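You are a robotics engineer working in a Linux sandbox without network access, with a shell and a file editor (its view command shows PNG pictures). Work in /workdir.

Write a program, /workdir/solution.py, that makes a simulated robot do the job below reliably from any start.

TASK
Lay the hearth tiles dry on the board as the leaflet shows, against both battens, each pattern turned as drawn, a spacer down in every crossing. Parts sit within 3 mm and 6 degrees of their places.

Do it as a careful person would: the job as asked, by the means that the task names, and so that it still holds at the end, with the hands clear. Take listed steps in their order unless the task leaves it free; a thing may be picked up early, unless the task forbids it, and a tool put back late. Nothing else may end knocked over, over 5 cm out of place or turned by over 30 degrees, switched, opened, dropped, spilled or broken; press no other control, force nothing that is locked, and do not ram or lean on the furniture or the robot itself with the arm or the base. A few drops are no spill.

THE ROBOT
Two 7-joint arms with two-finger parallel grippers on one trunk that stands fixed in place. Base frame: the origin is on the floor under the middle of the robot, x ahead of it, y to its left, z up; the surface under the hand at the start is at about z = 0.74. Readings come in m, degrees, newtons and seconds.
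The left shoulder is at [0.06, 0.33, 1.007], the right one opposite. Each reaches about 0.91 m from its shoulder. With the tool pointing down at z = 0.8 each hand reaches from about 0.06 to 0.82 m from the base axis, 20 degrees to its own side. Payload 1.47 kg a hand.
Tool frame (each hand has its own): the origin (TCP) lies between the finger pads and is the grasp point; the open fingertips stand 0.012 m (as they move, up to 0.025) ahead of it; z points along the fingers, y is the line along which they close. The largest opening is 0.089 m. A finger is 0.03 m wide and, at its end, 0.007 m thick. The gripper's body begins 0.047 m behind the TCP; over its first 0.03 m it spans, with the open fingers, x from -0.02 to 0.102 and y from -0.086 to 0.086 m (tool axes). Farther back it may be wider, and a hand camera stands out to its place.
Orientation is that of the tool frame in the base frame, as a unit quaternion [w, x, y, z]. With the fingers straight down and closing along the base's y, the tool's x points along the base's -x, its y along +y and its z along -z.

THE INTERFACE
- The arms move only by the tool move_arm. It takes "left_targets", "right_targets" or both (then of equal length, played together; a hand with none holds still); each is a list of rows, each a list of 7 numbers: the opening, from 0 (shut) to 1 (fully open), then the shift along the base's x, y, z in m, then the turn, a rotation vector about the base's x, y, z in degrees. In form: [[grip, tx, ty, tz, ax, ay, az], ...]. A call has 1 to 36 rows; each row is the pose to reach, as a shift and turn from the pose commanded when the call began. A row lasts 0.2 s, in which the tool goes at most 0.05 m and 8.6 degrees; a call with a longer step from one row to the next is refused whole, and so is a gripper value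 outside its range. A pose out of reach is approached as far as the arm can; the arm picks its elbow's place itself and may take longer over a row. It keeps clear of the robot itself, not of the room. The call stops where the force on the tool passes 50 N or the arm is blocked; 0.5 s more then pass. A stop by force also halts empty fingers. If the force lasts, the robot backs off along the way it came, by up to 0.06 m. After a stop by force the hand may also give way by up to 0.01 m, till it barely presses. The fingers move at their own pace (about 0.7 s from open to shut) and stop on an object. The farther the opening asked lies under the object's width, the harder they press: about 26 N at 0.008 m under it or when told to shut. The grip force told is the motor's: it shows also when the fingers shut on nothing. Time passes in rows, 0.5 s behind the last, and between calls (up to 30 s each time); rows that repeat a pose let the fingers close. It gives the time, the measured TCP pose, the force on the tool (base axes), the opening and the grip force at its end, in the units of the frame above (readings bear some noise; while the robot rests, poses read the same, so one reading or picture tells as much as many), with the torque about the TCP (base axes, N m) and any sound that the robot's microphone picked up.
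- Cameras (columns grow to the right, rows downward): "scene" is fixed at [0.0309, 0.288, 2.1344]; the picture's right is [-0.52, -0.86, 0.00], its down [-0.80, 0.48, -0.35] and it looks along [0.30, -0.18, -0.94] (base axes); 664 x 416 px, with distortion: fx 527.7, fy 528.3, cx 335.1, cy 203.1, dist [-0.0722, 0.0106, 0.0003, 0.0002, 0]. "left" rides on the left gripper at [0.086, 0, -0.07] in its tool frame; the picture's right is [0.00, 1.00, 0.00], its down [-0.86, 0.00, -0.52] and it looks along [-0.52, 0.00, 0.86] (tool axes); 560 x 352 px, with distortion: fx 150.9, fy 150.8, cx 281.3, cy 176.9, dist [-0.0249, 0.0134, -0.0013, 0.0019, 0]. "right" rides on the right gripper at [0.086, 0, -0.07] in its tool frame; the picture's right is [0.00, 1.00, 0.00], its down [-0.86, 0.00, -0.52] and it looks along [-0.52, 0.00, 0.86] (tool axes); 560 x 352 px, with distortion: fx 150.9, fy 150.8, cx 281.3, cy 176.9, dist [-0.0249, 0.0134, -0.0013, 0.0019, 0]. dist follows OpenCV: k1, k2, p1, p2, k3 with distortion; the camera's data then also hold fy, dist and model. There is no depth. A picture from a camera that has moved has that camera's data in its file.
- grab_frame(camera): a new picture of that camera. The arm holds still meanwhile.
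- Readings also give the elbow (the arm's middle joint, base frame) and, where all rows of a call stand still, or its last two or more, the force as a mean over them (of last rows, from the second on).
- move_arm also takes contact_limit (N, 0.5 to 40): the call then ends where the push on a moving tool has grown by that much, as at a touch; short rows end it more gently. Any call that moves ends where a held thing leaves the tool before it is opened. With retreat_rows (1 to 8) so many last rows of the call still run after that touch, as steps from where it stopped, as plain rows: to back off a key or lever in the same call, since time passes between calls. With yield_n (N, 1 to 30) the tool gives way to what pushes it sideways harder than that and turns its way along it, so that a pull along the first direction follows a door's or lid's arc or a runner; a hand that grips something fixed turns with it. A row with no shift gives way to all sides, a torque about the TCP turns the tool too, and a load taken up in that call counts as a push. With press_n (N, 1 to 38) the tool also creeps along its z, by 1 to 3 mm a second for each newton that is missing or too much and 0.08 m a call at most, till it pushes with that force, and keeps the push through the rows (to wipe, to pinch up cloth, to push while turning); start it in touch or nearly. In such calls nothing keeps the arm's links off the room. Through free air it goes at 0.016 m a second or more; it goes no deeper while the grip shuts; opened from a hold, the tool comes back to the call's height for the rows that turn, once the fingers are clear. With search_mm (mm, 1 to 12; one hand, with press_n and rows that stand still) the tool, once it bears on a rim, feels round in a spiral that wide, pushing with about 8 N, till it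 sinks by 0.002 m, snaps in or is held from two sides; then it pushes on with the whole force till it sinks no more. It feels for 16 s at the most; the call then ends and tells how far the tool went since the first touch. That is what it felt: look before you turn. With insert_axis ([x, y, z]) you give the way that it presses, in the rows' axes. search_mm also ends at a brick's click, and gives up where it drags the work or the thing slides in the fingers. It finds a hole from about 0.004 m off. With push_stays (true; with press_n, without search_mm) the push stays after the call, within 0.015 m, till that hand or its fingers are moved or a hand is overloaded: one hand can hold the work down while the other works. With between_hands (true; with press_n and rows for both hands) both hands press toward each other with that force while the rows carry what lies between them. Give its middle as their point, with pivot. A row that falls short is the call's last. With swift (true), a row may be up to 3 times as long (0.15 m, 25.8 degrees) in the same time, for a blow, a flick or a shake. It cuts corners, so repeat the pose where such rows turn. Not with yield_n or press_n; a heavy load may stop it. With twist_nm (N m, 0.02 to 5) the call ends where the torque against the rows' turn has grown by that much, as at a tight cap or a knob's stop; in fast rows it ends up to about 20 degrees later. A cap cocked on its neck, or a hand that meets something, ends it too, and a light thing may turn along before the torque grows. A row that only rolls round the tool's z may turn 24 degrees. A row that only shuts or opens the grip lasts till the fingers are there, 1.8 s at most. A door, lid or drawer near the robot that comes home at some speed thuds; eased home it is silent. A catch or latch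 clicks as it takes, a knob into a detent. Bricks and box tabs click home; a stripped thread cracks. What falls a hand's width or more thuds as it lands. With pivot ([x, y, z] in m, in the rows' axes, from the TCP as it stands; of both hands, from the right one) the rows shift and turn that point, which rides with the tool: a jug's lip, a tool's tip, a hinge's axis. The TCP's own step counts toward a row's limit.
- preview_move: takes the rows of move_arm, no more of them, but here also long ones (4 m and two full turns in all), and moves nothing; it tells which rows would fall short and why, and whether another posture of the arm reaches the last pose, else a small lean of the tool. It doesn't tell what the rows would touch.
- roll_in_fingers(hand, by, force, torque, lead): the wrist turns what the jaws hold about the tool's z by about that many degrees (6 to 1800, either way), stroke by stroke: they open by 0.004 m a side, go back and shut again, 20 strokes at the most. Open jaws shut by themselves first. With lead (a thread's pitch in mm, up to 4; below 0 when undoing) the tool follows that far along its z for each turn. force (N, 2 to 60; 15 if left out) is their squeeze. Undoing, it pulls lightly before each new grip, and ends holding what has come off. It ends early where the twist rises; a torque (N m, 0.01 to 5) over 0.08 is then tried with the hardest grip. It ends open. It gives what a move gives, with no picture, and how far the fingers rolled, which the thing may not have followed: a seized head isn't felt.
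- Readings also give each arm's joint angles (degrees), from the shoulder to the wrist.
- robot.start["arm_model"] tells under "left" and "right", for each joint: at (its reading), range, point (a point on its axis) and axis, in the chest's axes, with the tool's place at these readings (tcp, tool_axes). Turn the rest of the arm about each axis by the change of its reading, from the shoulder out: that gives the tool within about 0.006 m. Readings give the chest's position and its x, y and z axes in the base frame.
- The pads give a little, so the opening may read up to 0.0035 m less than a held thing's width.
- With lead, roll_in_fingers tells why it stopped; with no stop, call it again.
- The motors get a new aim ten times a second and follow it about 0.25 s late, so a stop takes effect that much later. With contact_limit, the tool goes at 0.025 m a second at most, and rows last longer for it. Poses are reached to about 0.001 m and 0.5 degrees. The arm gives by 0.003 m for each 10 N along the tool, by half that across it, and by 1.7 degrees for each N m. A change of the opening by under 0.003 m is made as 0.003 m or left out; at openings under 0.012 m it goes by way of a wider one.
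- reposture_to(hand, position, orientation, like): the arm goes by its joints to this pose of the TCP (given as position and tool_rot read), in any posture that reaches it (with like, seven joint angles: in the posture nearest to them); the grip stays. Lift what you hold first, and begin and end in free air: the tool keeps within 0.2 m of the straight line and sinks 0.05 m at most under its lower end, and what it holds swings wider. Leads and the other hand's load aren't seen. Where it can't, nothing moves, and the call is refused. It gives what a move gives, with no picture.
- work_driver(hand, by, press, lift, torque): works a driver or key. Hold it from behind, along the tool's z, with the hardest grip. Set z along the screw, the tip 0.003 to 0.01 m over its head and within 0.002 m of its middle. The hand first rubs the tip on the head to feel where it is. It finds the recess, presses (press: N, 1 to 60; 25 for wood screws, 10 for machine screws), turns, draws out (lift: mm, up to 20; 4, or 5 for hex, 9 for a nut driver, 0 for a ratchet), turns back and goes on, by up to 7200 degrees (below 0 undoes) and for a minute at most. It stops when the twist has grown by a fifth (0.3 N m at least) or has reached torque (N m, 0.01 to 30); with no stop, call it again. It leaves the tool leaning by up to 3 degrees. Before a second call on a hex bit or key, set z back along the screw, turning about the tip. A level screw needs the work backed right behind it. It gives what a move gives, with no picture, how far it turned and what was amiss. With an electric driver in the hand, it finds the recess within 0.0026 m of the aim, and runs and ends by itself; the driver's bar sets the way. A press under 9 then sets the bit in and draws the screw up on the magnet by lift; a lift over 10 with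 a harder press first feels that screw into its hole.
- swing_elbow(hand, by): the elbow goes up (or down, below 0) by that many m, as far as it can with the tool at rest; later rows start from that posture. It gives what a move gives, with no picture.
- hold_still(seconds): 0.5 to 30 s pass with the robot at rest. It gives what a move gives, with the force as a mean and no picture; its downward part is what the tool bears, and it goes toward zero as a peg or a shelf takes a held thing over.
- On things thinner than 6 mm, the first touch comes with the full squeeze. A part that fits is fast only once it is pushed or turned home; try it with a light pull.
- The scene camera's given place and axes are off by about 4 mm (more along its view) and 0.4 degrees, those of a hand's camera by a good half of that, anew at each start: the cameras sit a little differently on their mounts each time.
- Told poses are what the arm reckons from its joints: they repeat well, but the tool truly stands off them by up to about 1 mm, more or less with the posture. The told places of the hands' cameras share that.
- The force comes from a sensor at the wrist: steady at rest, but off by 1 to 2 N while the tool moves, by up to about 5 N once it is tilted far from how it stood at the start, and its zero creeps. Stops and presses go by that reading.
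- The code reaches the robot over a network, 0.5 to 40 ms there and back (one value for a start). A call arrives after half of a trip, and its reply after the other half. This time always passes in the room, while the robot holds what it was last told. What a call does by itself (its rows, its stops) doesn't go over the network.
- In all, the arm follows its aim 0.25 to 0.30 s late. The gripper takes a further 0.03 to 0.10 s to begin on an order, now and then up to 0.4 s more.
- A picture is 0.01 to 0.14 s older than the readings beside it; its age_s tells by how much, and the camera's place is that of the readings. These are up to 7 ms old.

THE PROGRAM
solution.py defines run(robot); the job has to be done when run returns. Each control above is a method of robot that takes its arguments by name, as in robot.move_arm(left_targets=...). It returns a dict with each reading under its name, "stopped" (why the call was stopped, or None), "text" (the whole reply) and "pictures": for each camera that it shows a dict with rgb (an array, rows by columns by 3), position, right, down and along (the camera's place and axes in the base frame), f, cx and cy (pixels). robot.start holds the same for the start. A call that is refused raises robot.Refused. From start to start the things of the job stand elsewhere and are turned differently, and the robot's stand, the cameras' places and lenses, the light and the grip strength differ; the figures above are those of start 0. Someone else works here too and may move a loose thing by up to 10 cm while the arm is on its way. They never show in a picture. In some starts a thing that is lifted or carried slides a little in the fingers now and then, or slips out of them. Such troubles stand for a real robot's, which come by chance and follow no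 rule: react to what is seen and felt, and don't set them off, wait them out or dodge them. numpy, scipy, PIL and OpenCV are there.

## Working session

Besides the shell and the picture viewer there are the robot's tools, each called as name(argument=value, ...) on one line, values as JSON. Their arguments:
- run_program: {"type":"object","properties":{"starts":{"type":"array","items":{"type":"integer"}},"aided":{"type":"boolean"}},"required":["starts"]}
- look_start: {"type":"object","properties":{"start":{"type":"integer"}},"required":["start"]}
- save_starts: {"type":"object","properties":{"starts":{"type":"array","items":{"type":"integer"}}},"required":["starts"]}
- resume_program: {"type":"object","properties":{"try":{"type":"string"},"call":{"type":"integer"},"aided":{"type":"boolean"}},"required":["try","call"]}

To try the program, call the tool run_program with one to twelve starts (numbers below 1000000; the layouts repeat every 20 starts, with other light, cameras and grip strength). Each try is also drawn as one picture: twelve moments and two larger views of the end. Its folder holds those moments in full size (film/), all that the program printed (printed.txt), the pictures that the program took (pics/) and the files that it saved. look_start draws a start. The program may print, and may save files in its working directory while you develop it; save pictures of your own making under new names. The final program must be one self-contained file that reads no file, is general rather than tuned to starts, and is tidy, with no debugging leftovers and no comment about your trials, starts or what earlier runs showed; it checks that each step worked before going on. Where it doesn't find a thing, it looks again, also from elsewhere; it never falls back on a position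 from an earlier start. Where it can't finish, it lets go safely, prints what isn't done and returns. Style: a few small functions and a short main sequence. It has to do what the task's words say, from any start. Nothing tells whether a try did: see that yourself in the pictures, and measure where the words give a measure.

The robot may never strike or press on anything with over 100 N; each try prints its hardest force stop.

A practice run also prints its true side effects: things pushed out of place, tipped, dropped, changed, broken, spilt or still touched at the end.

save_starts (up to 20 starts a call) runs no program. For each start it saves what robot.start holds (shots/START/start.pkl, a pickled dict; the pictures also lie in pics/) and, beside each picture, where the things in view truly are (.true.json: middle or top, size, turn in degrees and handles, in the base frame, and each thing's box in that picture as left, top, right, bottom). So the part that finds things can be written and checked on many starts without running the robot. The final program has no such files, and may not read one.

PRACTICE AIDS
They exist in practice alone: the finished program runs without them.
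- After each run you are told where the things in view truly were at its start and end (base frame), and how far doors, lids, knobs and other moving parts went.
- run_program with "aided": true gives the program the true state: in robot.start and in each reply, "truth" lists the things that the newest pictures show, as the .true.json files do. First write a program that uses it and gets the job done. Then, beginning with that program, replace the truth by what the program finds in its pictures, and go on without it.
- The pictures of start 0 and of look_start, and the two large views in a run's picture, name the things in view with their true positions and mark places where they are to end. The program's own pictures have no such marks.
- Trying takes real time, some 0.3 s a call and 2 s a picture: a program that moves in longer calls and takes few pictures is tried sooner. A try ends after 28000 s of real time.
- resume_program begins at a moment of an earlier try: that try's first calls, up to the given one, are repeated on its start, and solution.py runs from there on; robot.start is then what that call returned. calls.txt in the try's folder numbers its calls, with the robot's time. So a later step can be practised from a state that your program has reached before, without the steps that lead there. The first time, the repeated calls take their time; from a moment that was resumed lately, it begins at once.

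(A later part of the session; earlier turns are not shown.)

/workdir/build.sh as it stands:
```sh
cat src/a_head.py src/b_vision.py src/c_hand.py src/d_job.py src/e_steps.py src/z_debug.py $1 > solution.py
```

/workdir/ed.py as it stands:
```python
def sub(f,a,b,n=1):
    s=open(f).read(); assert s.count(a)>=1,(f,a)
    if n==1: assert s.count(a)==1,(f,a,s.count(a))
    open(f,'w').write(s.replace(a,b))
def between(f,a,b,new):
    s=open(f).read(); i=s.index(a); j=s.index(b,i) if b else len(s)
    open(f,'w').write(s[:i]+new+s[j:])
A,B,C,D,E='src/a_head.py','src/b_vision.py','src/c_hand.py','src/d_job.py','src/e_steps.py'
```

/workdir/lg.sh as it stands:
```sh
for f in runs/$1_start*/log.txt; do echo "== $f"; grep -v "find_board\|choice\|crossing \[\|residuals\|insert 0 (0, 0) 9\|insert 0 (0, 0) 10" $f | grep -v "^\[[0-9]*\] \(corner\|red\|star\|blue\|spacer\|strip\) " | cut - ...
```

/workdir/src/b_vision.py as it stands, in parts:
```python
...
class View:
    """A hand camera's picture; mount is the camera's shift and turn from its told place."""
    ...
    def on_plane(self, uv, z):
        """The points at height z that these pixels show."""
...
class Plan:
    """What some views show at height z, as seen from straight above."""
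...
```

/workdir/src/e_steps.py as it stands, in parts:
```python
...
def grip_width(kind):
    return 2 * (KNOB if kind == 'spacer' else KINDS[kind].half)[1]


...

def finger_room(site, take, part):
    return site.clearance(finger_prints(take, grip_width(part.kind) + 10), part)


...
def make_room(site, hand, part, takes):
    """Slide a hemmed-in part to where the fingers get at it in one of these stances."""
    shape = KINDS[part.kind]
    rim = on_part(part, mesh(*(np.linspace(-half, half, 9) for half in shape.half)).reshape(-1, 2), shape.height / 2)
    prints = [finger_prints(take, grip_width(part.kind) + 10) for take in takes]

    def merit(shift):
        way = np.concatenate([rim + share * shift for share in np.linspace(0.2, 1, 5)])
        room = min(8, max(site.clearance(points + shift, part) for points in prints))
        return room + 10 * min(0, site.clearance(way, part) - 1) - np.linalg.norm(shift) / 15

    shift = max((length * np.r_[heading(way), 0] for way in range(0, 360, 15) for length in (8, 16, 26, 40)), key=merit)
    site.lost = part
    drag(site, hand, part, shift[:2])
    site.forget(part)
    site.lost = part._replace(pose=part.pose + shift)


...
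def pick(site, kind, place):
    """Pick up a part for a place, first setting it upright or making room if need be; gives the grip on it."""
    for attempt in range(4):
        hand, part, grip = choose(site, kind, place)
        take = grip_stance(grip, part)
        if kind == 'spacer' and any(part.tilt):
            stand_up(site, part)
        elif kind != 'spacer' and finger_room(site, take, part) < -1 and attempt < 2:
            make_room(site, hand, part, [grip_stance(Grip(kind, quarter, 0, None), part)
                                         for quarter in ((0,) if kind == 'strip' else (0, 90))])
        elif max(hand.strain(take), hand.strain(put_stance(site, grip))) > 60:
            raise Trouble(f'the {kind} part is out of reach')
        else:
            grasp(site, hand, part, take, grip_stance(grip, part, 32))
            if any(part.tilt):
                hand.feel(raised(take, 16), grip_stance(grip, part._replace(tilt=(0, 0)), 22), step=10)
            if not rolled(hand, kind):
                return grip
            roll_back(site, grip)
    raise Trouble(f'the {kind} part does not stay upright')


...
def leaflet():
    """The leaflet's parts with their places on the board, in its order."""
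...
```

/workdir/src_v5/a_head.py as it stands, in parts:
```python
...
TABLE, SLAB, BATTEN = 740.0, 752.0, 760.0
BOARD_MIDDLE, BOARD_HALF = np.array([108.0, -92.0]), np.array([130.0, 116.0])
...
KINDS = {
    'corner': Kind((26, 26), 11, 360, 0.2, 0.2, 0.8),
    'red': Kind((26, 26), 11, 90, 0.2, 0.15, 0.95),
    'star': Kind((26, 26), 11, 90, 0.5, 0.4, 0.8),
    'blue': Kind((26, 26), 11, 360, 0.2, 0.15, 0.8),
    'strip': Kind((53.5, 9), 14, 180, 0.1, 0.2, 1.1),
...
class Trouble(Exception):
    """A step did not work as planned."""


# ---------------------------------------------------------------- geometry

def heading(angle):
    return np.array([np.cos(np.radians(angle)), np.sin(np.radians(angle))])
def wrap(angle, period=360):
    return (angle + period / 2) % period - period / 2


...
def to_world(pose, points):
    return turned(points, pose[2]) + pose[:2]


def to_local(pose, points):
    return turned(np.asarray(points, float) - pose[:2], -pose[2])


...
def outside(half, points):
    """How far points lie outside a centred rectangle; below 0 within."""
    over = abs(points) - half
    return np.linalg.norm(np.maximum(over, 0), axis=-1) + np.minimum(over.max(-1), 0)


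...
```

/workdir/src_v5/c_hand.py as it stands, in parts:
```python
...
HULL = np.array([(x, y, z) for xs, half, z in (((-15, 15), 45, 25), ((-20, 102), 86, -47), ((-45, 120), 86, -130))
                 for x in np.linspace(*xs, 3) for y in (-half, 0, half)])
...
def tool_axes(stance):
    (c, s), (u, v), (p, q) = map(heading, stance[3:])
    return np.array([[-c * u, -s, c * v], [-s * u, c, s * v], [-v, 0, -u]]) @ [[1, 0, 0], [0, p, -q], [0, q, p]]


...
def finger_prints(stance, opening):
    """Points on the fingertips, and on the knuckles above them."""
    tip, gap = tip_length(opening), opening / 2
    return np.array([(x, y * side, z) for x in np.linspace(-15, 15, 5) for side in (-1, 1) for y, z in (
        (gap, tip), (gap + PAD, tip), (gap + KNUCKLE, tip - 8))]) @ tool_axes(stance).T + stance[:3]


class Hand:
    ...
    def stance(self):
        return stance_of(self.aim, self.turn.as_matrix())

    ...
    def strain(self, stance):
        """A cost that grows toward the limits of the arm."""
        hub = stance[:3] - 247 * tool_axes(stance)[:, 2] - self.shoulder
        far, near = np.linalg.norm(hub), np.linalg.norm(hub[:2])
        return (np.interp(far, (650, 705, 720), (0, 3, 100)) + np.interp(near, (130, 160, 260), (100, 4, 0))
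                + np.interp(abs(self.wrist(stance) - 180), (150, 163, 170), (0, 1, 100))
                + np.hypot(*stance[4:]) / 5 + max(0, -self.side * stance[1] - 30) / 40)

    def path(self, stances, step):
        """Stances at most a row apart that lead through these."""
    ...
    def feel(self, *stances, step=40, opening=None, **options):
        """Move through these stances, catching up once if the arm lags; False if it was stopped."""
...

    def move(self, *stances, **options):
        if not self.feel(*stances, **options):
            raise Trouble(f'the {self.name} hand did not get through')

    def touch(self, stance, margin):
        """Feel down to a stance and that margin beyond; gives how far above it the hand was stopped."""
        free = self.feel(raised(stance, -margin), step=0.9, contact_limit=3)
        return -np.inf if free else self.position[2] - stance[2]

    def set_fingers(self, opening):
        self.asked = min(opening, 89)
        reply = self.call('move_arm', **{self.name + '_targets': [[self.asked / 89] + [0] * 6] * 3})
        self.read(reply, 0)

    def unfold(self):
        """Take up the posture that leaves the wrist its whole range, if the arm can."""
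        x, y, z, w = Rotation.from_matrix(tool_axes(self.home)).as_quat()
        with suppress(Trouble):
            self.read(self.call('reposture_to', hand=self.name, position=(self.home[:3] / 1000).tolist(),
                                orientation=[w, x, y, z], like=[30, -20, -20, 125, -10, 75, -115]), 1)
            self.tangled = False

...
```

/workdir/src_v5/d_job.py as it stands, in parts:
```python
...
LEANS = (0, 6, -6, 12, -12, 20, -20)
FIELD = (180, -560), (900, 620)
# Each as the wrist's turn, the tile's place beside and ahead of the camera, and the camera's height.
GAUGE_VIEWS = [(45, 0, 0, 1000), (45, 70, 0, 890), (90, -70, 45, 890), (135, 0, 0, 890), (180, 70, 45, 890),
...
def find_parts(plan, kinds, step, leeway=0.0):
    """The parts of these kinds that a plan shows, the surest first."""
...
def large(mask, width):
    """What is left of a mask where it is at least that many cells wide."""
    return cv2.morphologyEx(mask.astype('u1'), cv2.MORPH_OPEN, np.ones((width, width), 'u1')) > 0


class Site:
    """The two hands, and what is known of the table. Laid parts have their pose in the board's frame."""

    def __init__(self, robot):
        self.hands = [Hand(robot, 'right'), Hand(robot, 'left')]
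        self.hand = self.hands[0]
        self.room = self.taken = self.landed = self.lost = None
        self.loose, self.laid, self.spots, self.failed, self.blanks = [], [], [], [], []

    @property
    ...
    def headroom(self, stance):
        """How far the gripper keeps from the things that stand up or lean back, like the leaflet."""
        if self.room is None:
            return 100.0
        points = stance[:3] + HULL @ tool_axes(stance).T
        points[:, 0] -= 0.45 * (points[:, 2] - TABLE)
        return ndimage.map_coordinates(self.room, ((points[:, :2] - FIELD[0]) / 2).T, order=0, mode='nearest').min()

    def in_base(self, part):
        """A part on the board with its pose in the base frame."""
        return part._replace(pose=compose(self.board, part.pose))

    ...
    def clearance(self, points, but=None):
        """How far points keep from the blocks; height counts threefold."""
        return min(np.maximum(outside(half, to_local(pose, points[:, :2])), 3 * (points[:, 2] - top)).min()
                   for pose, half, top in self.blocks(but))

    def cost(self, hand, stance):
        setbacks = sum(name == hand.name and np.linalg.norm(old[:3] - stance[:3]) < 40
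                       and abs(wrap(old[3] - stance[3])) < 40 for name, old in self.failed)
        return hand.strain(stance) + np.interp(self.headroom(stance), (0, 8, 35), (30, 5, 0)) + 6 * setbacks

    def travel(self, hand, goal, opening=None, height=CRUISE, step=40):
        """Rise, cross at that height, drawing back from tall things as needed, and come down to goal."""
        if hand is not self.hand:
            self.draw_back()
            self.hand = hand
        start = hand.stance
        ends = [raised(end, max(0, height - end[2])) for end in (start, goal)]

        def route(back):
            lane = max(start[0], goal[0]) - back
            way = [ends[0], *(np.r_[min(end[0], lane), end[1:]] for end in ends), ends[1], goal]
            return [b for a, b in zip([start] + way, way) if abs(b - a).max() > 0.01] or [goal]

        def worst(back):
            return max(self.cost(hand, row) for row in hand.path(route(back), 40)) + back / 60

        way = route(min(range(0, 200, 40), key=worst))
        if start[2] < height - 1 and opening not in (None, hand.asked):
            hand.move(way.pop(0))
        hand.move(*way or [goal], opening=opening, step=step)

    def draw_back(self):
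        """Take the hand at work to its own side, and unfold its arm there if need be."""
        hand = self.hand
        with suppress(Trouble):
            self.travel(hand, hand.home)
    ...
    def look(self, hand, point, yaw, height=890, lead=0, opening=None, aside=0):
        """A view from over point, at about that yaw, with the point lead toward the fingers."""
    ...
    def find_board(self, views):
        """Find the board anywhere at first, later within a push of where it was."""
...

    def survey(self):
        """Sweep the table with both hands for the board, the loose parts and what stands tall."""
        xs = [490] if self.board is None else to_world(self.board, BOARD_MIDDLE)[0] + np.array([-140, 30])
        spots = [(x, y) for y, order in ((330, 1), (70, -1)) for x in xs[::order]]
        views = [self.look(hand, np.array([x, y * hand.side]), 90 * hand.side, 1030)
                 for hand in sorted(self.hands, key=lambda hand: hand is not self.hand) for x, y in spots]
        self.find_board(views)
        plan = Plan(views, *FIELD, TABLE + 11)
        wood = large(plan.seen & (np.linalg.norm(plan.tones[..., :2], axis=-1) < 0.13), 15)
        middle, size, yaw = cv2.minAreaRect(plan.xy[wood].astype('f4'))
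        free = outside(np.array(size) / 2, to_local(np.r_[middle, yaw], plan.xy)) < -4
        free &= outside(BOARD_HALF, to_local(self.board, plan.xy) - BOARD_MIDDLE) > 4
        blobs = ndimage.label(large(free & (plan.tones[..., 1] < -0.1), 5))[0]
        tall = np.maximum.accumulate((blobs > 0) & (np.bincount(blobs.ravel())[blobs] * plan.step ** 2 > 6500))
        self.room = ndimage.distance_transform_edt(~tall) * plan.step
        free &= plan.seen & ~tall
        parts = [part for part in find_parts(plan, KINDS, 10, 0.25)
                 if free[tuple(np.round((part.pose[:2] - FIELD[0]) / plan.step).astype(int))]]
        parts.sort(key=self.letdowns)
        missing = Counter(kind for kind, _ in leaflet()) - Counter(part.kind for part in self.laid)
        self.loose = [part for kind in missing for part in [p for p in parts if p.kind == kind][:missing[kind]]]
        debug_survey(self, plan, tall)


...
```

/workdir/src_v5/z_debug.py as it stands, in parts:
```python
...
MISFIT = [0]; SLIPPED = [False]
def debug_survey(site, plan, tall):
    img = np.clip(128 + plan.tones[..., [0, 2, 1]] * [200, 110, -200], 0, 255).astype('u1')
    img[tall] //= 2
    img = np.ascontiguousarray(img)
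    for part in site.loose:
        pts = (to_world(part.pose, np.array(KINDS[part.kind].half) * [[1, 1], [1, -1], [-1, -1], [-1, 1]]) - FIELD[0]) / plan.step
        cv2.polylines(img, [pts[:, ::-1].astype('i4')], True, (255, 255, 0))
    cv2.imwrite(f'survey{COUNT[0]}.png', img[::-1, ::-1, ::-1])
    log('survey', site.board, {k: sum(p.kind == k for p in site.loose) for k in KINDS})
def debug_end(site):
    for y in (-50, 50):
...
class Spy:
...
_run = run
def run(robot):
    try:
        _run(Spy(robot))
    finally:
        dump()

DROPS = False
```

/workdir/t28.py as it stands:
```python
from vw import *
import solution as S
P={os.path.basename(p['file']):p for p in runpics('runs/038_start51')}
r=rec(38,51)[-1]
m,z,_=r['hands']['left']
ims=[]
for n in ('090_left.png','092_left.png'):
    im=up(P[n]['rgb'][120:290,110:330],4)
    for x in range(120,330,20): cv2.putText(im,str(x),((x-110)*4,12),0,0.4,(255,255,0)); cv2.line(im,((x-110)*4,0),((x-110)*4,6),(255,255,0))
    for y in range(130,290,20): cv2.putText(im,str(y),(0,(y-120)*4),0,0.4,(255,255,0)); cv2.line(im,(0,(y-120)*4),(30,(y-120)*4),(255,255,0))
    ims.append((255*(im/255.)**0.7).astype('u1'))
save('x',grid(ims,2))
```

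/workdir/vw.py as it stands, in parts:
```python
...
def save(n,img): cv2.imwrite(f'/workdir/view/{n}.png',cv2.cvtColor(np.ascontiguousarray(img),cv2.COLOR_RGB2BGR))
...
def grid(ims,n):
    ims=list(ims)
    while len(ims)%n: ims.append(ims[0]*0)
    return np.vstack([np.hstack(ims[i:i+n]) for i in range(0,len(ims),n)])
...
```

View /workdir/view/x.png

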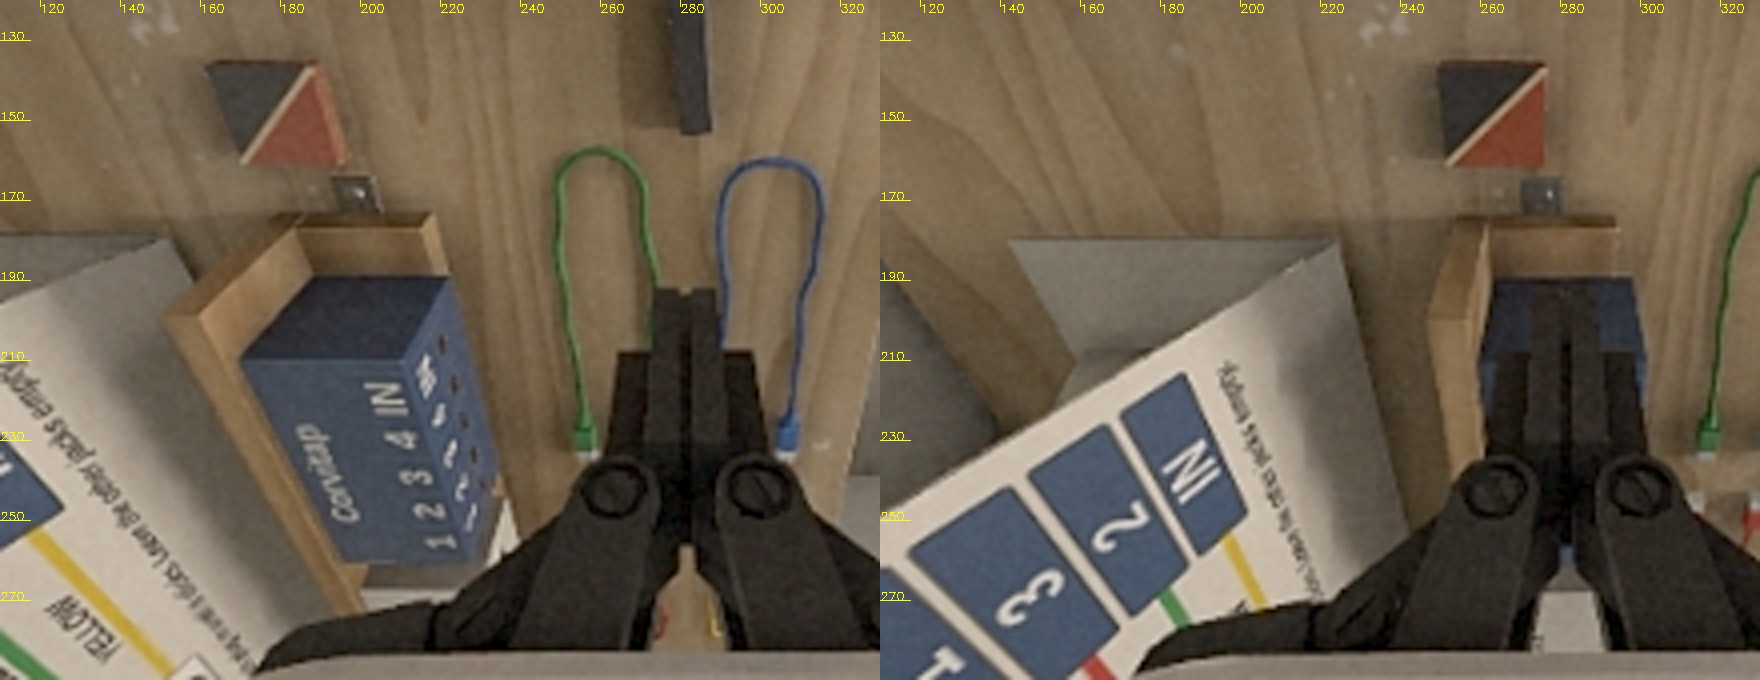

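```bash
cd /workdir; cat >> t28.py <<'EOF'
A,B=[S.View(P[n],m,z) for n in ('090_left.png','092_left.png')]
for name,a,b in [('wall outer',(151.3,198.8),(247,199.3)),('wall inner',(160,199.5),(259.5,199.5)),('box top front',(210.5,209.8),(302,210)),('plate',(218.8,176.5),(294.5,177)),('leaflet foot',(151,179.5),(224.5,180)),('box foot',(222,189.5),(298.5,189.8))]:
    zs=np.arange(730,900.)
    d=[np.linalg.norm(A.on_plane(np.array([a],float),z)-B.on_plane(np.array([b],float),z)) for z in zs]
    zz=zs[np.argmin(d)]; print(name,A.on_plane(np.array([a],float),zz).round(),zz,min(d).round(1))
EOF
python t28.py; sh lg.sh 038 150 | grep -v "CHECK\|LAID\|SEATED\|UNFOLD\|gauge\|board \|push \|insert \|STOP stopped in row 2 (left hand): the force\|did not get through"
```

```text
wall outer [[663. 498.]] 830.0 1.2
wall inner [[640. 493.]] 838.0 2.2
box top front [[565. 526.]] 828.0 1.1
plate [[573. 502.]] 746.0 0.2
leaflet foot [[732. 510.]] 746.0 0.8
box foot [[565. 525.]] 764.0 0.4
== runs/038_start40/log.txt
[11] survey [572.06 151.99 270.17] {'corner': 4, 'red': 4, 'star': 2, 'blue': 2, 'strip': 2, 'spacer': 6}
[79] survey [568.23 153.06 270.32] {'corner': 4, 'red': 4, 'star': 2, 'blue': 2, 'strip': 2, 'spacer': 6}
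[428]   grip 42.00
[429] TROUBLE the red part is not in the grip
[439]   lies [(0.51, [589.0, 371.0, 746.0], 52, 0)] []
[446]   lies [(0.51, [588.0, 371.0, 746.0], 52, 0)] []
== runs/038_start43/log.txt
[11] survey [522.27  44.51 273.48] {'corner': 4, 'red': 4, 'star': 2, 'blue': 2, 'strip': 2, 'spacer': 6}
[79] survey [525.02  43.18 273.26] {'corner': 4, 'red': 4, 'star': 2, 'blue': 2, 'strip': 2, 'spacer': 6}
[112]   grip 41.90
[113] TROUBLE the red part is not in the grip
[120]   lies [(0.73, [418.0, 150.0, 746.0], 85, 0)] []
[126]   lies [(0.63, [418.0, 151.0, 746.0], 84, 0)] []
[294]   BOARD not seen 40
[439] STOP stopped in row 21 (left hand): the held thing left the tool; the commanded pose is now the measured one
[446]   lies [(0.59, [425.0, -1.0, 768.0], 6, 0)] []
[601] STOP stopped in row 7 (right hand): the held thing left the tool; the commanded pose is now the measured one
[610]   lies [(0.53, [248.0, -321.0, 747.0], 76, 0)] []
[618]   lies [(0.49, [248.0, -322.0, 747.0], 76, 0)] []
[622] STOP stopped in row 4 (right hand): the held thing left the tool; the commanded pose is now the measured one
[631]   lies [(0.45, [248.0, -322.0, 747.0], 78, 0)] []
== runs/038_start45/log.txt
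[11] survey [574.79 -13.61 271.12] {'corner': 4, 'red': 4, 'star': 2, 'blue': 2, 'strip': 2, 'spacer': 6}
[79] survey [576.35 -13.44 271.13] {'corner': 4, 'red': 4, 'star': 2, 'blue': 2, 'strip': 2, 'spacer': 6}
[165] STOP stopped in row 5 (right hand): the held thing left the tool; the commanded pose is now the measured one
[172]   lies [(0.19, [369.0, -298.0, 746.0], 5, 0)] []
[176] STOP stopped in row 13 (right hand): the held thing left the tool; the commanded pose is now the measured one
[183]   lies [(0.32, [416.0, -283.0, 752.0], 71, 11)] []
[268]   SHORT right [ -3.36 -10.34  21.1 ] [175.3, -81.2, -92.0, 71.9, -81.2, 90.8, -58.8]
[277]   lies [(0.2, [590.0, 65.0, 746.0], 43, 0)] []
[418]   grip 42.00
[419] TROUBLE the red part is not in the grip
[426]   lies [(0.43, [442.0, -374.0, 746.0], 70, 0)] []
[432]   lies [(0.52, [442.0, -374.0, 746.0], 70, 0)] []
[606]   inspect strip [306.6  238.73 100.01] 2.89 0.58
== runs/038_start46/log.txt
[11] survey [582.31 134.49 265.01] {'corner': 4, 'red': 4, 'star': 2, 'blue': 2, 'strip': 2, 'spacer': 6}
[79] survey [580.47 135.98 264.95] {'corner': 4, 'red': 4, 'star': 2, 'blue': 2, 'strip': 2, 'spacer': 6}
== runs/038_start47/log.txt
[11] survey [644.21  -7.7  268.64] {'corner': 4, 'red': 4, 'star': 2, 'blue': 2, 'strip': 2, 'spacer': 6}
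[78] survey [642.94  -7.84 268.81] {'corner': 4, 'red': 4, 'star': 2, 'blue': 2, 'strip': 2, 'spacer': 6}
[294]   DRAG right star [-0.97  1.59] [ 0.41 -0.34]
== runs/038_start49/log.txt
[11] survey [550.41 202.12 273.76] {'corner': 4, 'red': 4, 'star': 2, 'blue': 2, 'strip': 2, 'spacer': 6}
[79] survey [547.66 202.67 273.95] {'corner': 4, 'red': 4, 'star': 2, 'blue': 2, 'strip': 2, 'spacer': 6}
[279] STOP stopped in row 6 (right hand): the held thing left the tool; the commanded pose is now the measured one
[286]   lies [(0.41, [607.0, -187.0, 746.0], 27, 0)] []
[292]   lies [(0.26, [607.0, -187.0, 746.0], 28, 0)] []
== runs/038_start51/log.txt
[11] survey [657.51 148.76 270.11] {'corner': 4, 'red': 4, 'star': 2, 'blue': 2, 'strip': 2, 'spacer': 6}
[79] survey [656.83 147.68 270.14] {'corner': 4, 'red': 4, 'star': 2, 'blue': 2, 'strip': 2, 'spacer': 6}
[114]   down 4.80 52.00
[251] STOP stopped in row 10 (right hand): the held thing left the tool; the commanded pose is now the measured one
[258]   lies [(0.22, [573.0, -108.0, 753.0], 23, 13)] []
[380]   PRESSED [-6.1, -16.4, 3.9] None [639.8 510.3 819.1]
== runs/038_start52/log.txt
[11] survey [620.07 -14.95 268.75] {'corner': 4, 'red': 4, 'star': 2, 'blue': 2, 'strip': 2, 'spacer': 6}
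[79] survey [621.85 -12.76 268.59] {'corner': 4, 'red': 4, 'star': 2, 'blue': 2, 'strip': 2, 'spacer': 6}
```

```bash
cd /workdir; python - <<'EOF'
from vw import *
ims=[]
for d in sorted(glob.glob('runs/03[68]_start*')):
    f=sorted(glob.glob(d+'/survey*.png'),key=lambda f:int(f.split('survey')[1][:-4]))[1]
    im=cv2.imread(f)[...,::-1][:,:400].copy(); cv2.putText(im,d[-2:],(4,18),0,0.7,(255,255,255),2); ims.append(im)
save('x',grid(ims,4))
EOF
```

```text
(no output)
```

View /workdir/view/x.png

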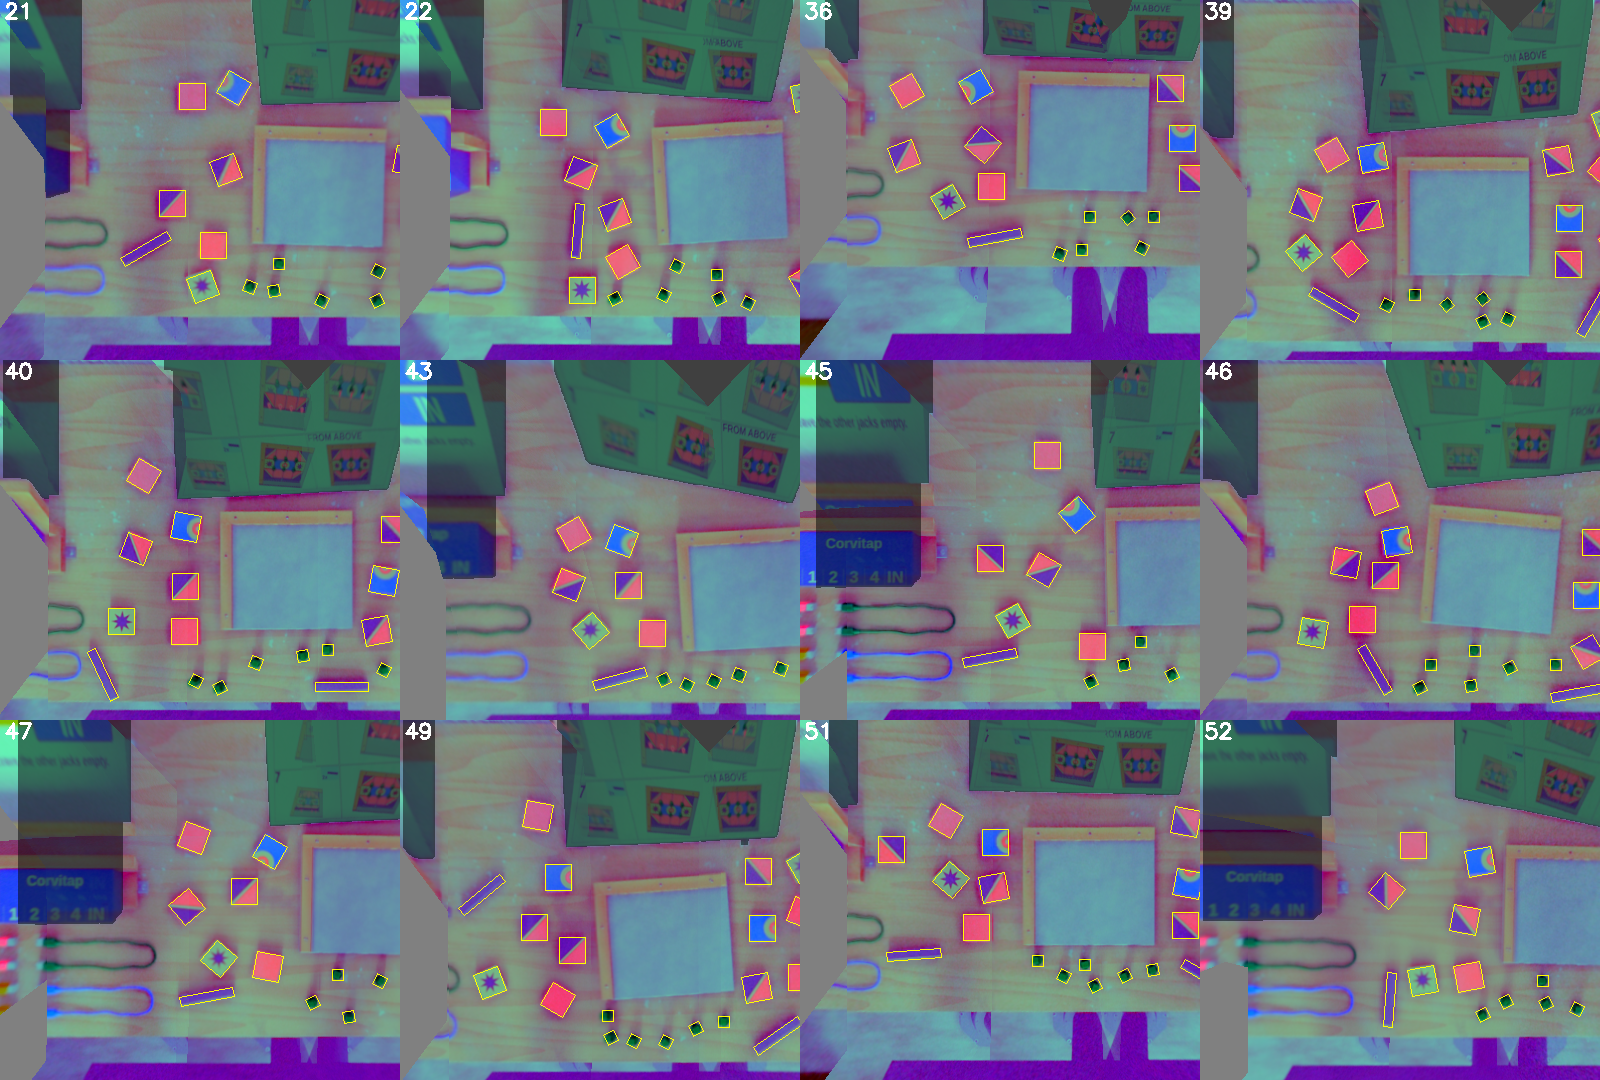

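```bash
cd /workdir
python - <<'EOF'
from ed import *
sub(D, "FIELD = (180, -560), (900, 620)", "FIELD = (180, -560), (900, 720)")
sub(D, '''        self.loose, self.laid, self.spots, self.failed, self.blanks = [], [], [], [], []
''', '''        self.loose, self.laid, self.spots, self.failed, self.blanks, self.fixtures = [], [], [], [], [], []
''')
sub(D, '''        """How far the gripper keeps from the things that stand up or lean back, like the leaflet."""
''', '''        """How far the gripper keeps from the things that lean back, like the leaflet."""
''')
sub(D, '''    def in_base(self, part):
''', '''    def sideroom(self, stance):
        """How far the gripper keeps from the fixtures that stand upright beside the work."""
        points = stance[:3] + HULL @ tool_axes(stance).T
        return min((np.maximum(outside(half, to_local(pose, points[:, :2])), 2 * (points[:, 2] - top)).min()
                    for pose, half, top in self.fixtures), default=100.0)

    def in_base(self, part):
''')
sub(D, '''        return hand.strain(stance) + np.interp(self.headroom(stance), (0, 8, 35), (30, 5, 0)) + 6 * setbacks
''', '''        return (hand.strain(stance) + np.interp(self.headroom(stance), (0, 8, 35), (30, 5, 0))
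                + np.interp(self.sideroom(stance), (-60, 0, 8, 35), (90, 30, 5, 0)) + 6 * setbacks)
''')
sub(D, '''        if start[2] < height - 1 and opening not in (None, hand.asked):
            hand.move(way.pop(0))
        hand.move(*way or [goal], opening=opening, step=step)
''', '''        try:
            if start[2] < height - 1 and opening not in (None, hand.asked):
                hand.move(way.pop(0))
            hand.move(*way or [goal], opening=opening, step=step)
        except Blocked:
            self.failed.append((hand.name, goal))
            raise
''')
between(D, '''        xs = [490] if self.board is None''', '''        parts = [part for part in find_parts(plan, KINDS, 10, 0.25)''', '''        xs = [490] if self.board is None else to_world(self.board, BOARD_MIDDLE)[0] + np.array([-140, 30])
        spots = [*((x, 330, 90) for x in xs), (xs[-1], 380, 180), *((x, 70, 90) for x in xs[::-1])]
        views = [self.look(hand, np.array([x, y * hand.side]), yaw * hand.side, 1030)
                 for hand in sorted(self.hands, key=lambda hand: hand is not self.hand) for x, y, yaw in spots]
        self.find_board(views)
        plan = Plan(views, *FIELD, TABLE + 11)
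        free = self.map_table(plan)
''')
sub(D, '''    def survey(self):
''', '''    def map_table(self, plan):
        """Note the leaflets and fixtures that a plan shows; gives the mask of the table that they leave free."""
        wood = large(plan.seen & (np.linalg.norm(plan.tones[..., :2], axis=-1) < 0.13), 15)
        middle, size, yaw = cv2.minAreaRect(plan.xy[wood].astype('f4'))
        free = outside(np.array(size) / 2, to_local(np.r_[middle, yaw], plan.xy)) < -4
        free &= outside(BOARD_HALF, to_local(self.board, plan.xy) - BOARD_MIDDLE) > 4
        tall = np.maximum.accumulate(blobs(free & (plan.tones[..., 1] < -0.1), plan.step) > 0)
        self.room = ndimage.distance_transform_edt(~tall) * plan.step
        boxes = blobs(tall & (plan.tones[..., 1] < -0.45), plan.step)
        spans = [plan.xy[boxes == label] for label in np.unique(boxes)[1:]]
        self.fixtures = [(np.r_[(span.min(0) + span.max(0)) / 2, 0], np.ptp(span, axis=0) / 2 + FIXTURE_RIM, FIXTURE_TOP)
                         for span in spans]
        debug_keep(tall)
        return free & plan.seen & ~tall

    def survey(self):
''')
sub(D, "debug_survey(self, plan, tall)", "debug_survey(self, plan)")
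sub(D, '''class Site:
''', '''def blobs(mask, step):
    """The labels of those patches of a mask that are much larger than a part; 0 elsewhere."""
    labels = ndimage.label(large(mask, 5))[0]
    return labels * (np.bincount(labels.ravel())[labels] * step ** 2 > 6500)


class Site:
''')
sub(D, '''# Each as the wrist's turn''', '''FIXTURE_RIM, FIXTURE_TOP = 32, TABLE + 100  # room for a box's wooden holder, which looks like the table
# Each as the wrist's turn''')
sub(A, '''    """A step did not work as planned."""
''', '''    """A step did not work as planned."""


class Blocked(Trouble):
    """A hand met something on its way."""
''')
between(C, "    def move(self, *stances, **options):", "    def touch(self", '''    def move(self, *stances, **options):
        """Move through these stances; if something is in the way, go back a little the way it came."""
        way, held = np.array([self.stance] + self.path(stances, 15)), self.holds
        if self.feel(*stances, **options):
            return
        if held and not self.holds:
            raise Trouble(f'a part slipped from the {self.name} hand')
        if not self.stopped:
            raise Trouble(f'the {self.name} hand fell short')
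        off = way - self.stance
        reached = (np.linalg.norm(off[:, :3], axis=1) + abs(wrap(off[:, 3]))).argmin()
        self.feel(*way[max(0, reached - 5):max(1, reached)][::-1], step=15)
        raise Blocked(f'the {self.name} hand met something')

''')
sub(E, '''def finger_room(site, take, part):
    return site.clearance(finger_prints(take, grip_width(part.kind) + 10), part)
''', '''def finger_room(site, take, part):
    return min(site.clearance(finger_prints(take, grip_width(part.kind) + 10), part), site.sideroom(take))
''')
sub(E, '''    prints = [finger_prints(take, grip_width(part.kind) + 10) for take in takes]
''', '')
sub(E, '''        room = min(8, max(site.clearance(points + shift, part) for points in prints))
''', '''        room = min(8, max(finger_room(site, take + np.r_[shift, 0, 0, 0], part) for take in takes))
''')
sub(E, "for quarter in ((0,) if kind == 'strip' else (0, 90))])", "for quarter in range(0, 360, 180 if kind == 'strip' else 90)])")
Z='src/z_debug.py'
sub(Z, "def debug_survey(site, plan, tall):\n", "TALL = [None]\ndef debug_keep(tall): TALL[0] = tall\ndef debug_survey(site, plan):\n    tall = TALL[0]\n")
sub(Z, "    cv2.imwrite(f'survey", "    for pose, half, top in site.fixtures:\n        cv2.polylines(img, [((to_world(pose, half * [[1, 1], [1, -1], [-1, -1], [-1, 1]]) - FIELD[0]) / plan.step)[:, ::-1].astype('i4')], True, (255, 0, 0))\n    cv2.imwrite(f'survey")
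sub(Z, "for k in KINDS})\n", "for k in KINDS}, [(np.round(p[:2] - h - to_world(site.board, BOARD_MIDDLE)), 2 * h) for p, h, t in site.fixtures])\n")
open('src/x_survey.py','w').write('''
def run(robot):
    site = Site(Spy(robot))
    for hand in site.hands: hand.unfold()
    site.survey(); site.survey()
''')
EOF
sh build.sh src/x_survey.py; python -c "import solution"
```

```text
(no output)
```

run_program(starts=[51,49,36,45])

```text
start 51: the program ran to its end; ended at 59 s after 36 calls; force stops 0; side effects: none; picture: runs/039_start51/film.png
truly, at the start (base frame, m): tile layout board middle [0.565, 0.04, 0.75], turned -90.0 degrees; black and red corner tile middle [0.638, 0.435, 0.745], turned 179.0 degrees; plain red tile middle [0.482, 0.265, 0.745], turned 1.0 degrees; plain red tile middle [0.473, -0.231, 0.745], turned -85.0 degrees; black and red corner tile middle [0.485, -0.153, 0.745], turned 2.0 degrees; beige star tile middle [0.674, -0.258, 0.745], turned 28.0 degrees; blue half rosette tile middle [0.654, 0.229, 0.745], turned -87.0 degrees; blue half rosette tile middle [0.572, -0.158, 0.745], turned -9.0 degrees; beige star tile middle [0.581, 0.318, 0.745], turned 136.0 degrees; black and red corner tile middle [0.562, 0.234, 0.745], turned -76.0 degrees; plain red tile middle [0.699, 0.328, 0.745], turned 148.0 degrees; plain red tile middle [0.571, -0.258, 0.745], turned -52.0 degrees; black and red corner tile middle [0.693, -0.153, 0.745], turned -10.0 degrees; green tile spacer middle [0.418, 0.145, 0.753], turned -177.0 degrees; green tile spacer middle [0.386, 0.093, 0.753], turned 77.0 degrees; green tile spacer middle [0.41, 0.049, 0.753], turned -170.0 degrees
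truly, at the end (base frame, m): tile layout board middle [0.565, 0.04, 0.75], turned -90.0 degrees; black and red corner tile middle [0.638, 0.435, 0.745], turned 179.0 degrees; plain red tile middle [0.482, 0.265, 0.745], turned 1.0 degrees; plain red tile middle [0.473, -0.231, 0.745], turned -85.0 degrees; black and red corner tile middle [0.485, -0.153, 0.745], turned 2.0 degrees; beige star tile middle [0.674, -0.258, 0.745], turned 28.0 degrees; blue half rosette tile middle [0.654, 0.229, 0.745], turned -87.0 degrees; blue half rosette tile middle [0.572, -0.158, 0.745], turned -9.0 degrees; beige star tile middle [0.581, 0.318, 0.745], turned 136.0 degrees; black and red corner tile middle [0.562, 0.234, 0.745], turned -76.0 degrees; plain red tile middle [0.699, 0.328, 0.745], turned 148.0 degrees; plain red tile middle [0.571, -0.258, 0.745], turned -52.0 degrees; black and red corner tile middle [0.693, -0.153, 0.745], turned -10.0 degrees; green tile spacer middle [0.418, 0.145, 0.753], turned -177.0 degrees; green tile spacer middle [0.386, 0.093, 0.753], turned 77.0 degrees; green tile spacer middle [0.41, 0.049, 0.753], turned -170.0 degrees

start 49: the program ran to its end; ended at 61 s after 36 calls; force stops 0; side effects: none; picture: runs/039_start49/film.png
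truly, at the start (base frame, m): tile layout board middle [0.464, 0.09, 0.75], turned -86.0 degrees; black and red corner tile middle [0.484, 0.352, 0.745], turned -88.0 degrees; plain red tile middle [0.34, 0.304, 0.745], turned -32.0 degrees; plain red tile middle [0.383, -0.185, 0.745], turned 3.0 degrees; black and red corner tile middle [0.363, -0.094, 0.745], turned -79.0 degrees; beige star tile middle [0.606, -0.186, 0.745], turned 27.0 degrees; blue half rosette tile middle [0.584, 0.302, 0.745], turned -88.0 degrees; blue half rosette tile middle [0.481, -0.105, 0.745], turned -88.0 degrees; beige star tile middle [0.374, 0.44, 0.745], turned 25.0 degrees; black and red corner tile middle [0.44, 0.275, 0.745], turned -90.0 degrees; plain red tile middle [0.71, 0.346, 0.745], turned -12.0 degrees; plain red tile middle [0.513, -0.187, 0.745], turned -112.0 degrees; black and red corner tile middle [0.594, -0.096, 0.745], turned -4.0 degrees; green tile spacer middle [0.308, 0.206, 0.753], turned 4.0 degrees; green tile spacer middle [0.265, 0.198, 0.753], turned -89.0 degrees; green tile spacer middle [0.282, 0.028, 0.753], turned -147.0 degrees
truly, at the end (base frame, m): tile layout board middle [0.464, 0.09, 0.75], turned -86.0 degrees; black and red corner tile middle [0.484, 0.352, 0.745], turned -88.0 degrees; plain red tile middle [0.34, 0.304, 0.745], turned -32.0 degrees; plain red tile middle [0.383, -0.185, 0.745], turned 3.0 degrees; black and red corner tile middle [0.363, -0.094, 0.745], turned -79.0 degrees; beige star tile middle [0.606, -0.186, 0.745], turned 27.0 degrees; blue half rosette tile middle [0.584, 0.302, 0.745], turned -88.0 degrees; blue half rosette tile middle [0.481, -0.105, 0.745], turned -88.0 degrees; beige star tile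 middle [0.374, 0.44, 0.745], turned 25.0 degrees; black and red corner tile middle [0.44, 0.275, 0.745], turned -90.0 degrees; plain red tile middle [0.71, 0.346, 0.745], turned -12.0 degrees; plain red tile middle [0.513, -0.187, 0.745], turned -112.0 degrees; black and red corner tile middle [0.594, -0.096, 0.745], turned -4.0 degrees; green tile spacer middle [0.308, 0.206, 0.753], turned 4.0 degrees; green tile spacer middle [0.265, 0.198, 0.753], turned -89.0 degrees; green tile spacer middle [0.282, 0.028, 0.753], turned -147.0 degrees

start 36: the program ran to its end; ended at 59 s after 36 calls; force stops 0; side effects: none; picture: runs/039_start36/film.png
truly, at the start (base frame, m): tile layout board middle [0.635, 0.052, 0.75], turned -91.0 degrees; black and red corner tile middle [0.587, 0.414, 0.745], turned -73.0 degrees; plain red tile middle [0.524, 0.236, 0.745], turned 0.0 degrees; plain red tile middle [0.534, -0.254, 0.745], turned -51.0 degrees; black and red corner tile middle [0.54, -0.168, 0.745], turned 4.0 degrees; beige star tile middle [0.742, -0.222, 0.745], turned 173.0 degrees; blue half rosette tile middle [0.725, 0.269, 0.745], turned 117.0 degrees; blue half rosette tile middle [0.621, -0.146, 0.745], turned -2.0 degrees; beige star tile middle [0.497, 0.324, 0.745], turned 122.0 degrees; black and red corner tile middle [0.611, 0.255, 0.745], turned -131.0 degrees; plain red tile middle [0.717, 0.408, 0.745], turned -63.0 degrees; plain red tile middle [0.618, -0.237, 0.745], turned -76.0 degrees; black and red corner tile middle [0.721, -0.123, 0.745], turned -3.0 degrees; green tile spacer middle [0.391, 0.101, 0.753], turned 57.0 degrees; green tile spacer middle [0.4, 0.057, 0.753], turned -98.0 degrees; green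 tile spacer middle [0.466, 0.041, 0.753], turned -78.0 degrees
truly, at the end (base frame, m): tile layout board middle [0.635, 0.052, 0.75], turned -91.0 degrees; black and red corner tile middle [0.587, 0.414, 0.745], turned -73.0 degrees; plain red tile middle [0.524, 0.236, 0.745], turned 0.0 degrees; plain red tile middle [0.534, -0.254, 0.745], turned -51.0 degrees; black and red corner tile middle [0.54, -0.168, 0.745], turned 4.0 degrees; beige star tile middle [0.742, -0.222, 0.745], turned 173.0 degrees; blue half rosette tile middle [0.725, 0.269, 0.745], turned 117.0 degrees; blue half rosette tile middle [0.621, -0.146, 0.745], turned -2.0 degrees; beige star tile middle [0.497, 0.324, 0.745], turned 122.0 degrees; black and red corner tile middle [0.611, 0.255, 0.745], turned -131.0 degrees; plain red tile middle [0.717, 0.408, 0.745], turned -63.0 degrees; plain red tile middle [0.618, -0.237, 0.745], turned -76.0 degrees; black and red corner tile middle [0.721, -0.123, 0.745], turned -3.0 degrees; green tile spacer middle [0.391, 0.101, 0.753], turned 57.0 degrees; green tile spacer middle [0.4, 0.057, 0.753], turned -98.0 degrees; green tile spacer middle [0.466, 0.041, 0.753], turned -78.0 degrees

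start 45: the program ran to its end; ended at 63 s after 36 calls; force stops 0; side effects: none; picture: runs/039_start45/film.png
truly, at the start (base frame, m): tile layout board middle [0.486, -0.124, 0.75], turned -89.0 degrees; black and red corner tile middle [0.501, 0.237, 0.745], turned -178.0 degrees; plain red tile middle [0.324, 0.033, 0.745], turned -2.0 degrees; plain red tile middle [0.385, -0.38, 0.745], turned 70.0 degrees; black and red corner tile middle [0.372, -0.3, 0.745], turned 2.0 degrees; beige star tile middle [0.567, -0.402, 0.745], turned 19.0 degrees; blue half rosette tile middle [0.59, 0.064, 0.745], turned 43.0 degrees; blue half rosette tile middle [0.47, -0.302, 0.745], turned -2.0 degrees; beige star tile middle [0.378, 0.193, 0.745], turned -63.0 degrees; black and red corner tile middle [0.478, 0.132, 0.745], turned 62.0 degrees; plain red tile middle [0.71, 0.124, 0.745], turned -1.0 degrees; plain red tile middle [0.474, -0.406, 0.745], turned 29.0 degrees; black and red corner tile middle [0.582, -0.315, 0.745], turned -97.0 degrees; green tile spacer middle [0.336, -0.062, 0.753], turned -99.0 degrees; green tile spacer middle [0.269, -0.125, 0.753], turned -116.0 degrees; green tile spacer middle [0.254, 0.037, 0.753], turned 5.0 degrees
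truly, at the end (base frame, m): tile layout board middle [0.486, -0.124, 0.75], turned -89.0 degrees; black and red corner tile middle [0.501, 0.237, 0.745], turned -178.0 degrees; plain red tile middle [0.324, 0.033, 0.745], turned -2.0 degrees; plain red tile middle [0.385, -0.38, 0.745], turned 70.0 degrees; black and red corner tile middle [0.372, -0.3, 0.745], turned 2.0 degrees; beige star tile middle [0.567, -0.402, 0.745], turned 19.0 degrees; blue half rosette tile middle [0.59, 0.064, 0.745], turned 43.0 degrees; blue half rosette tile middle [0.47, -0.302, 0.745], turned -2.0 degrees; beige star tile middle [0.378, 0.193, 0.745], turned -63.0 degrees; black and red corner tile middle [0.478, 0.132, 0.745], turned 62.0 degrees; plain red tile middle [0.71, 0.124, 0.745], turned -1.0 degrees; plain red tile middle [0.474, -0.406, 0.745], turned 29.0 degrees; black and red corner tile middle [0.582, -0.315, 0.745], turned -97.0 degrees; green tile spacer middle [0.336, -0.062, 0.753], turned -99.0 degrees; green tile spacer middle [0.269, -0.125, 0.753], turned -116.0 degrees; green tile spacer middle [0.254, 0.037, 0.753], turned 5.0 degrees
```

```bash
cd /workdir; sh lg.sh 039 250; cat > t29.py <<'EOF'
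from vw import *
ims=[]
for d in sorted(glob.glob(f'runs/{sys.argv[1]}_start*')):
    for f in sorted(glob.glob(d+'/survey*.png'),key=lambda f:int(f.split('survey')[1][:-4]))[int(sys.argv[2]):2]:
        im=cv2.imread(f)[...,::-1][:,:400].copy(); cv2.putText(im,d[-2:],(4,18),0,0.7,(255,255,255),2); ims.append(im)
save('x',grid(ims,4))
EOF
python t29.py 039 0
```

```text
== runs/039_start36/log.txt
[15] survey [727.45 155.34 268.73] {'corner': 4, 'red': 4, 'star': 2, 'blue': 2, 'strip': 2, 'spacer': 6} []
[36] survey [728.11 154.31 268.52] {'corner': 4, 'red': 4, 'star': 2, 'blue': 2, 'strip': 2, 'spacer': 6} [(array([-63., 451.]), array([168., 244.]))]
== runs/039_start45/log.txt
[15] survey [574.74 -13.69 271.08] {'corner': 4, 'red': 4, 'star': 2, 'blue': 2, 'strip': 2, 'spacer': 6} [(array([-59., 469.]), array([168., 288.]))]
[36] survey [574.59 -13.98 271.18] {'corner': 4, 'red': 4, 'star': 2, 'blue': 2, 'strip': 2, 'spacer': 6} [(array([-67., 470.]), array([168., 288.]))]
== runs/039_start49/log.txt
[15] survey [550.35 202.26 273.79] {'corner': 4, 'red': 4, 'star': 2, 'blue': 2, 'strip': 2, 'spacer': 6} [(array([-38., 468.]), array([168., 188.]))]
[36] survey [550.34 202.32 273.77] {'corner': 4, 'red': 4, 'star': 2, 'blue': 2, 'strip': 2, 'spacer': 6} [(array([-40., 466.]), array([168., 190.]))]
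== runs/039_start51/log.txt
[15] survey [657.54 149.04 270.15] {'corner': 4, 'red': 4, 'star': 2, 'blue': 2, 'strip': 2, 'spacer': 6} []
[36] survey [658.43 149.21 270.42] {'corner': 4, 'red': 4, 'star': 2, 'blue': 2, 'strip': 2, 'spacer': 6} [(array([-45., 461.]), array([168., 242.]))]
```

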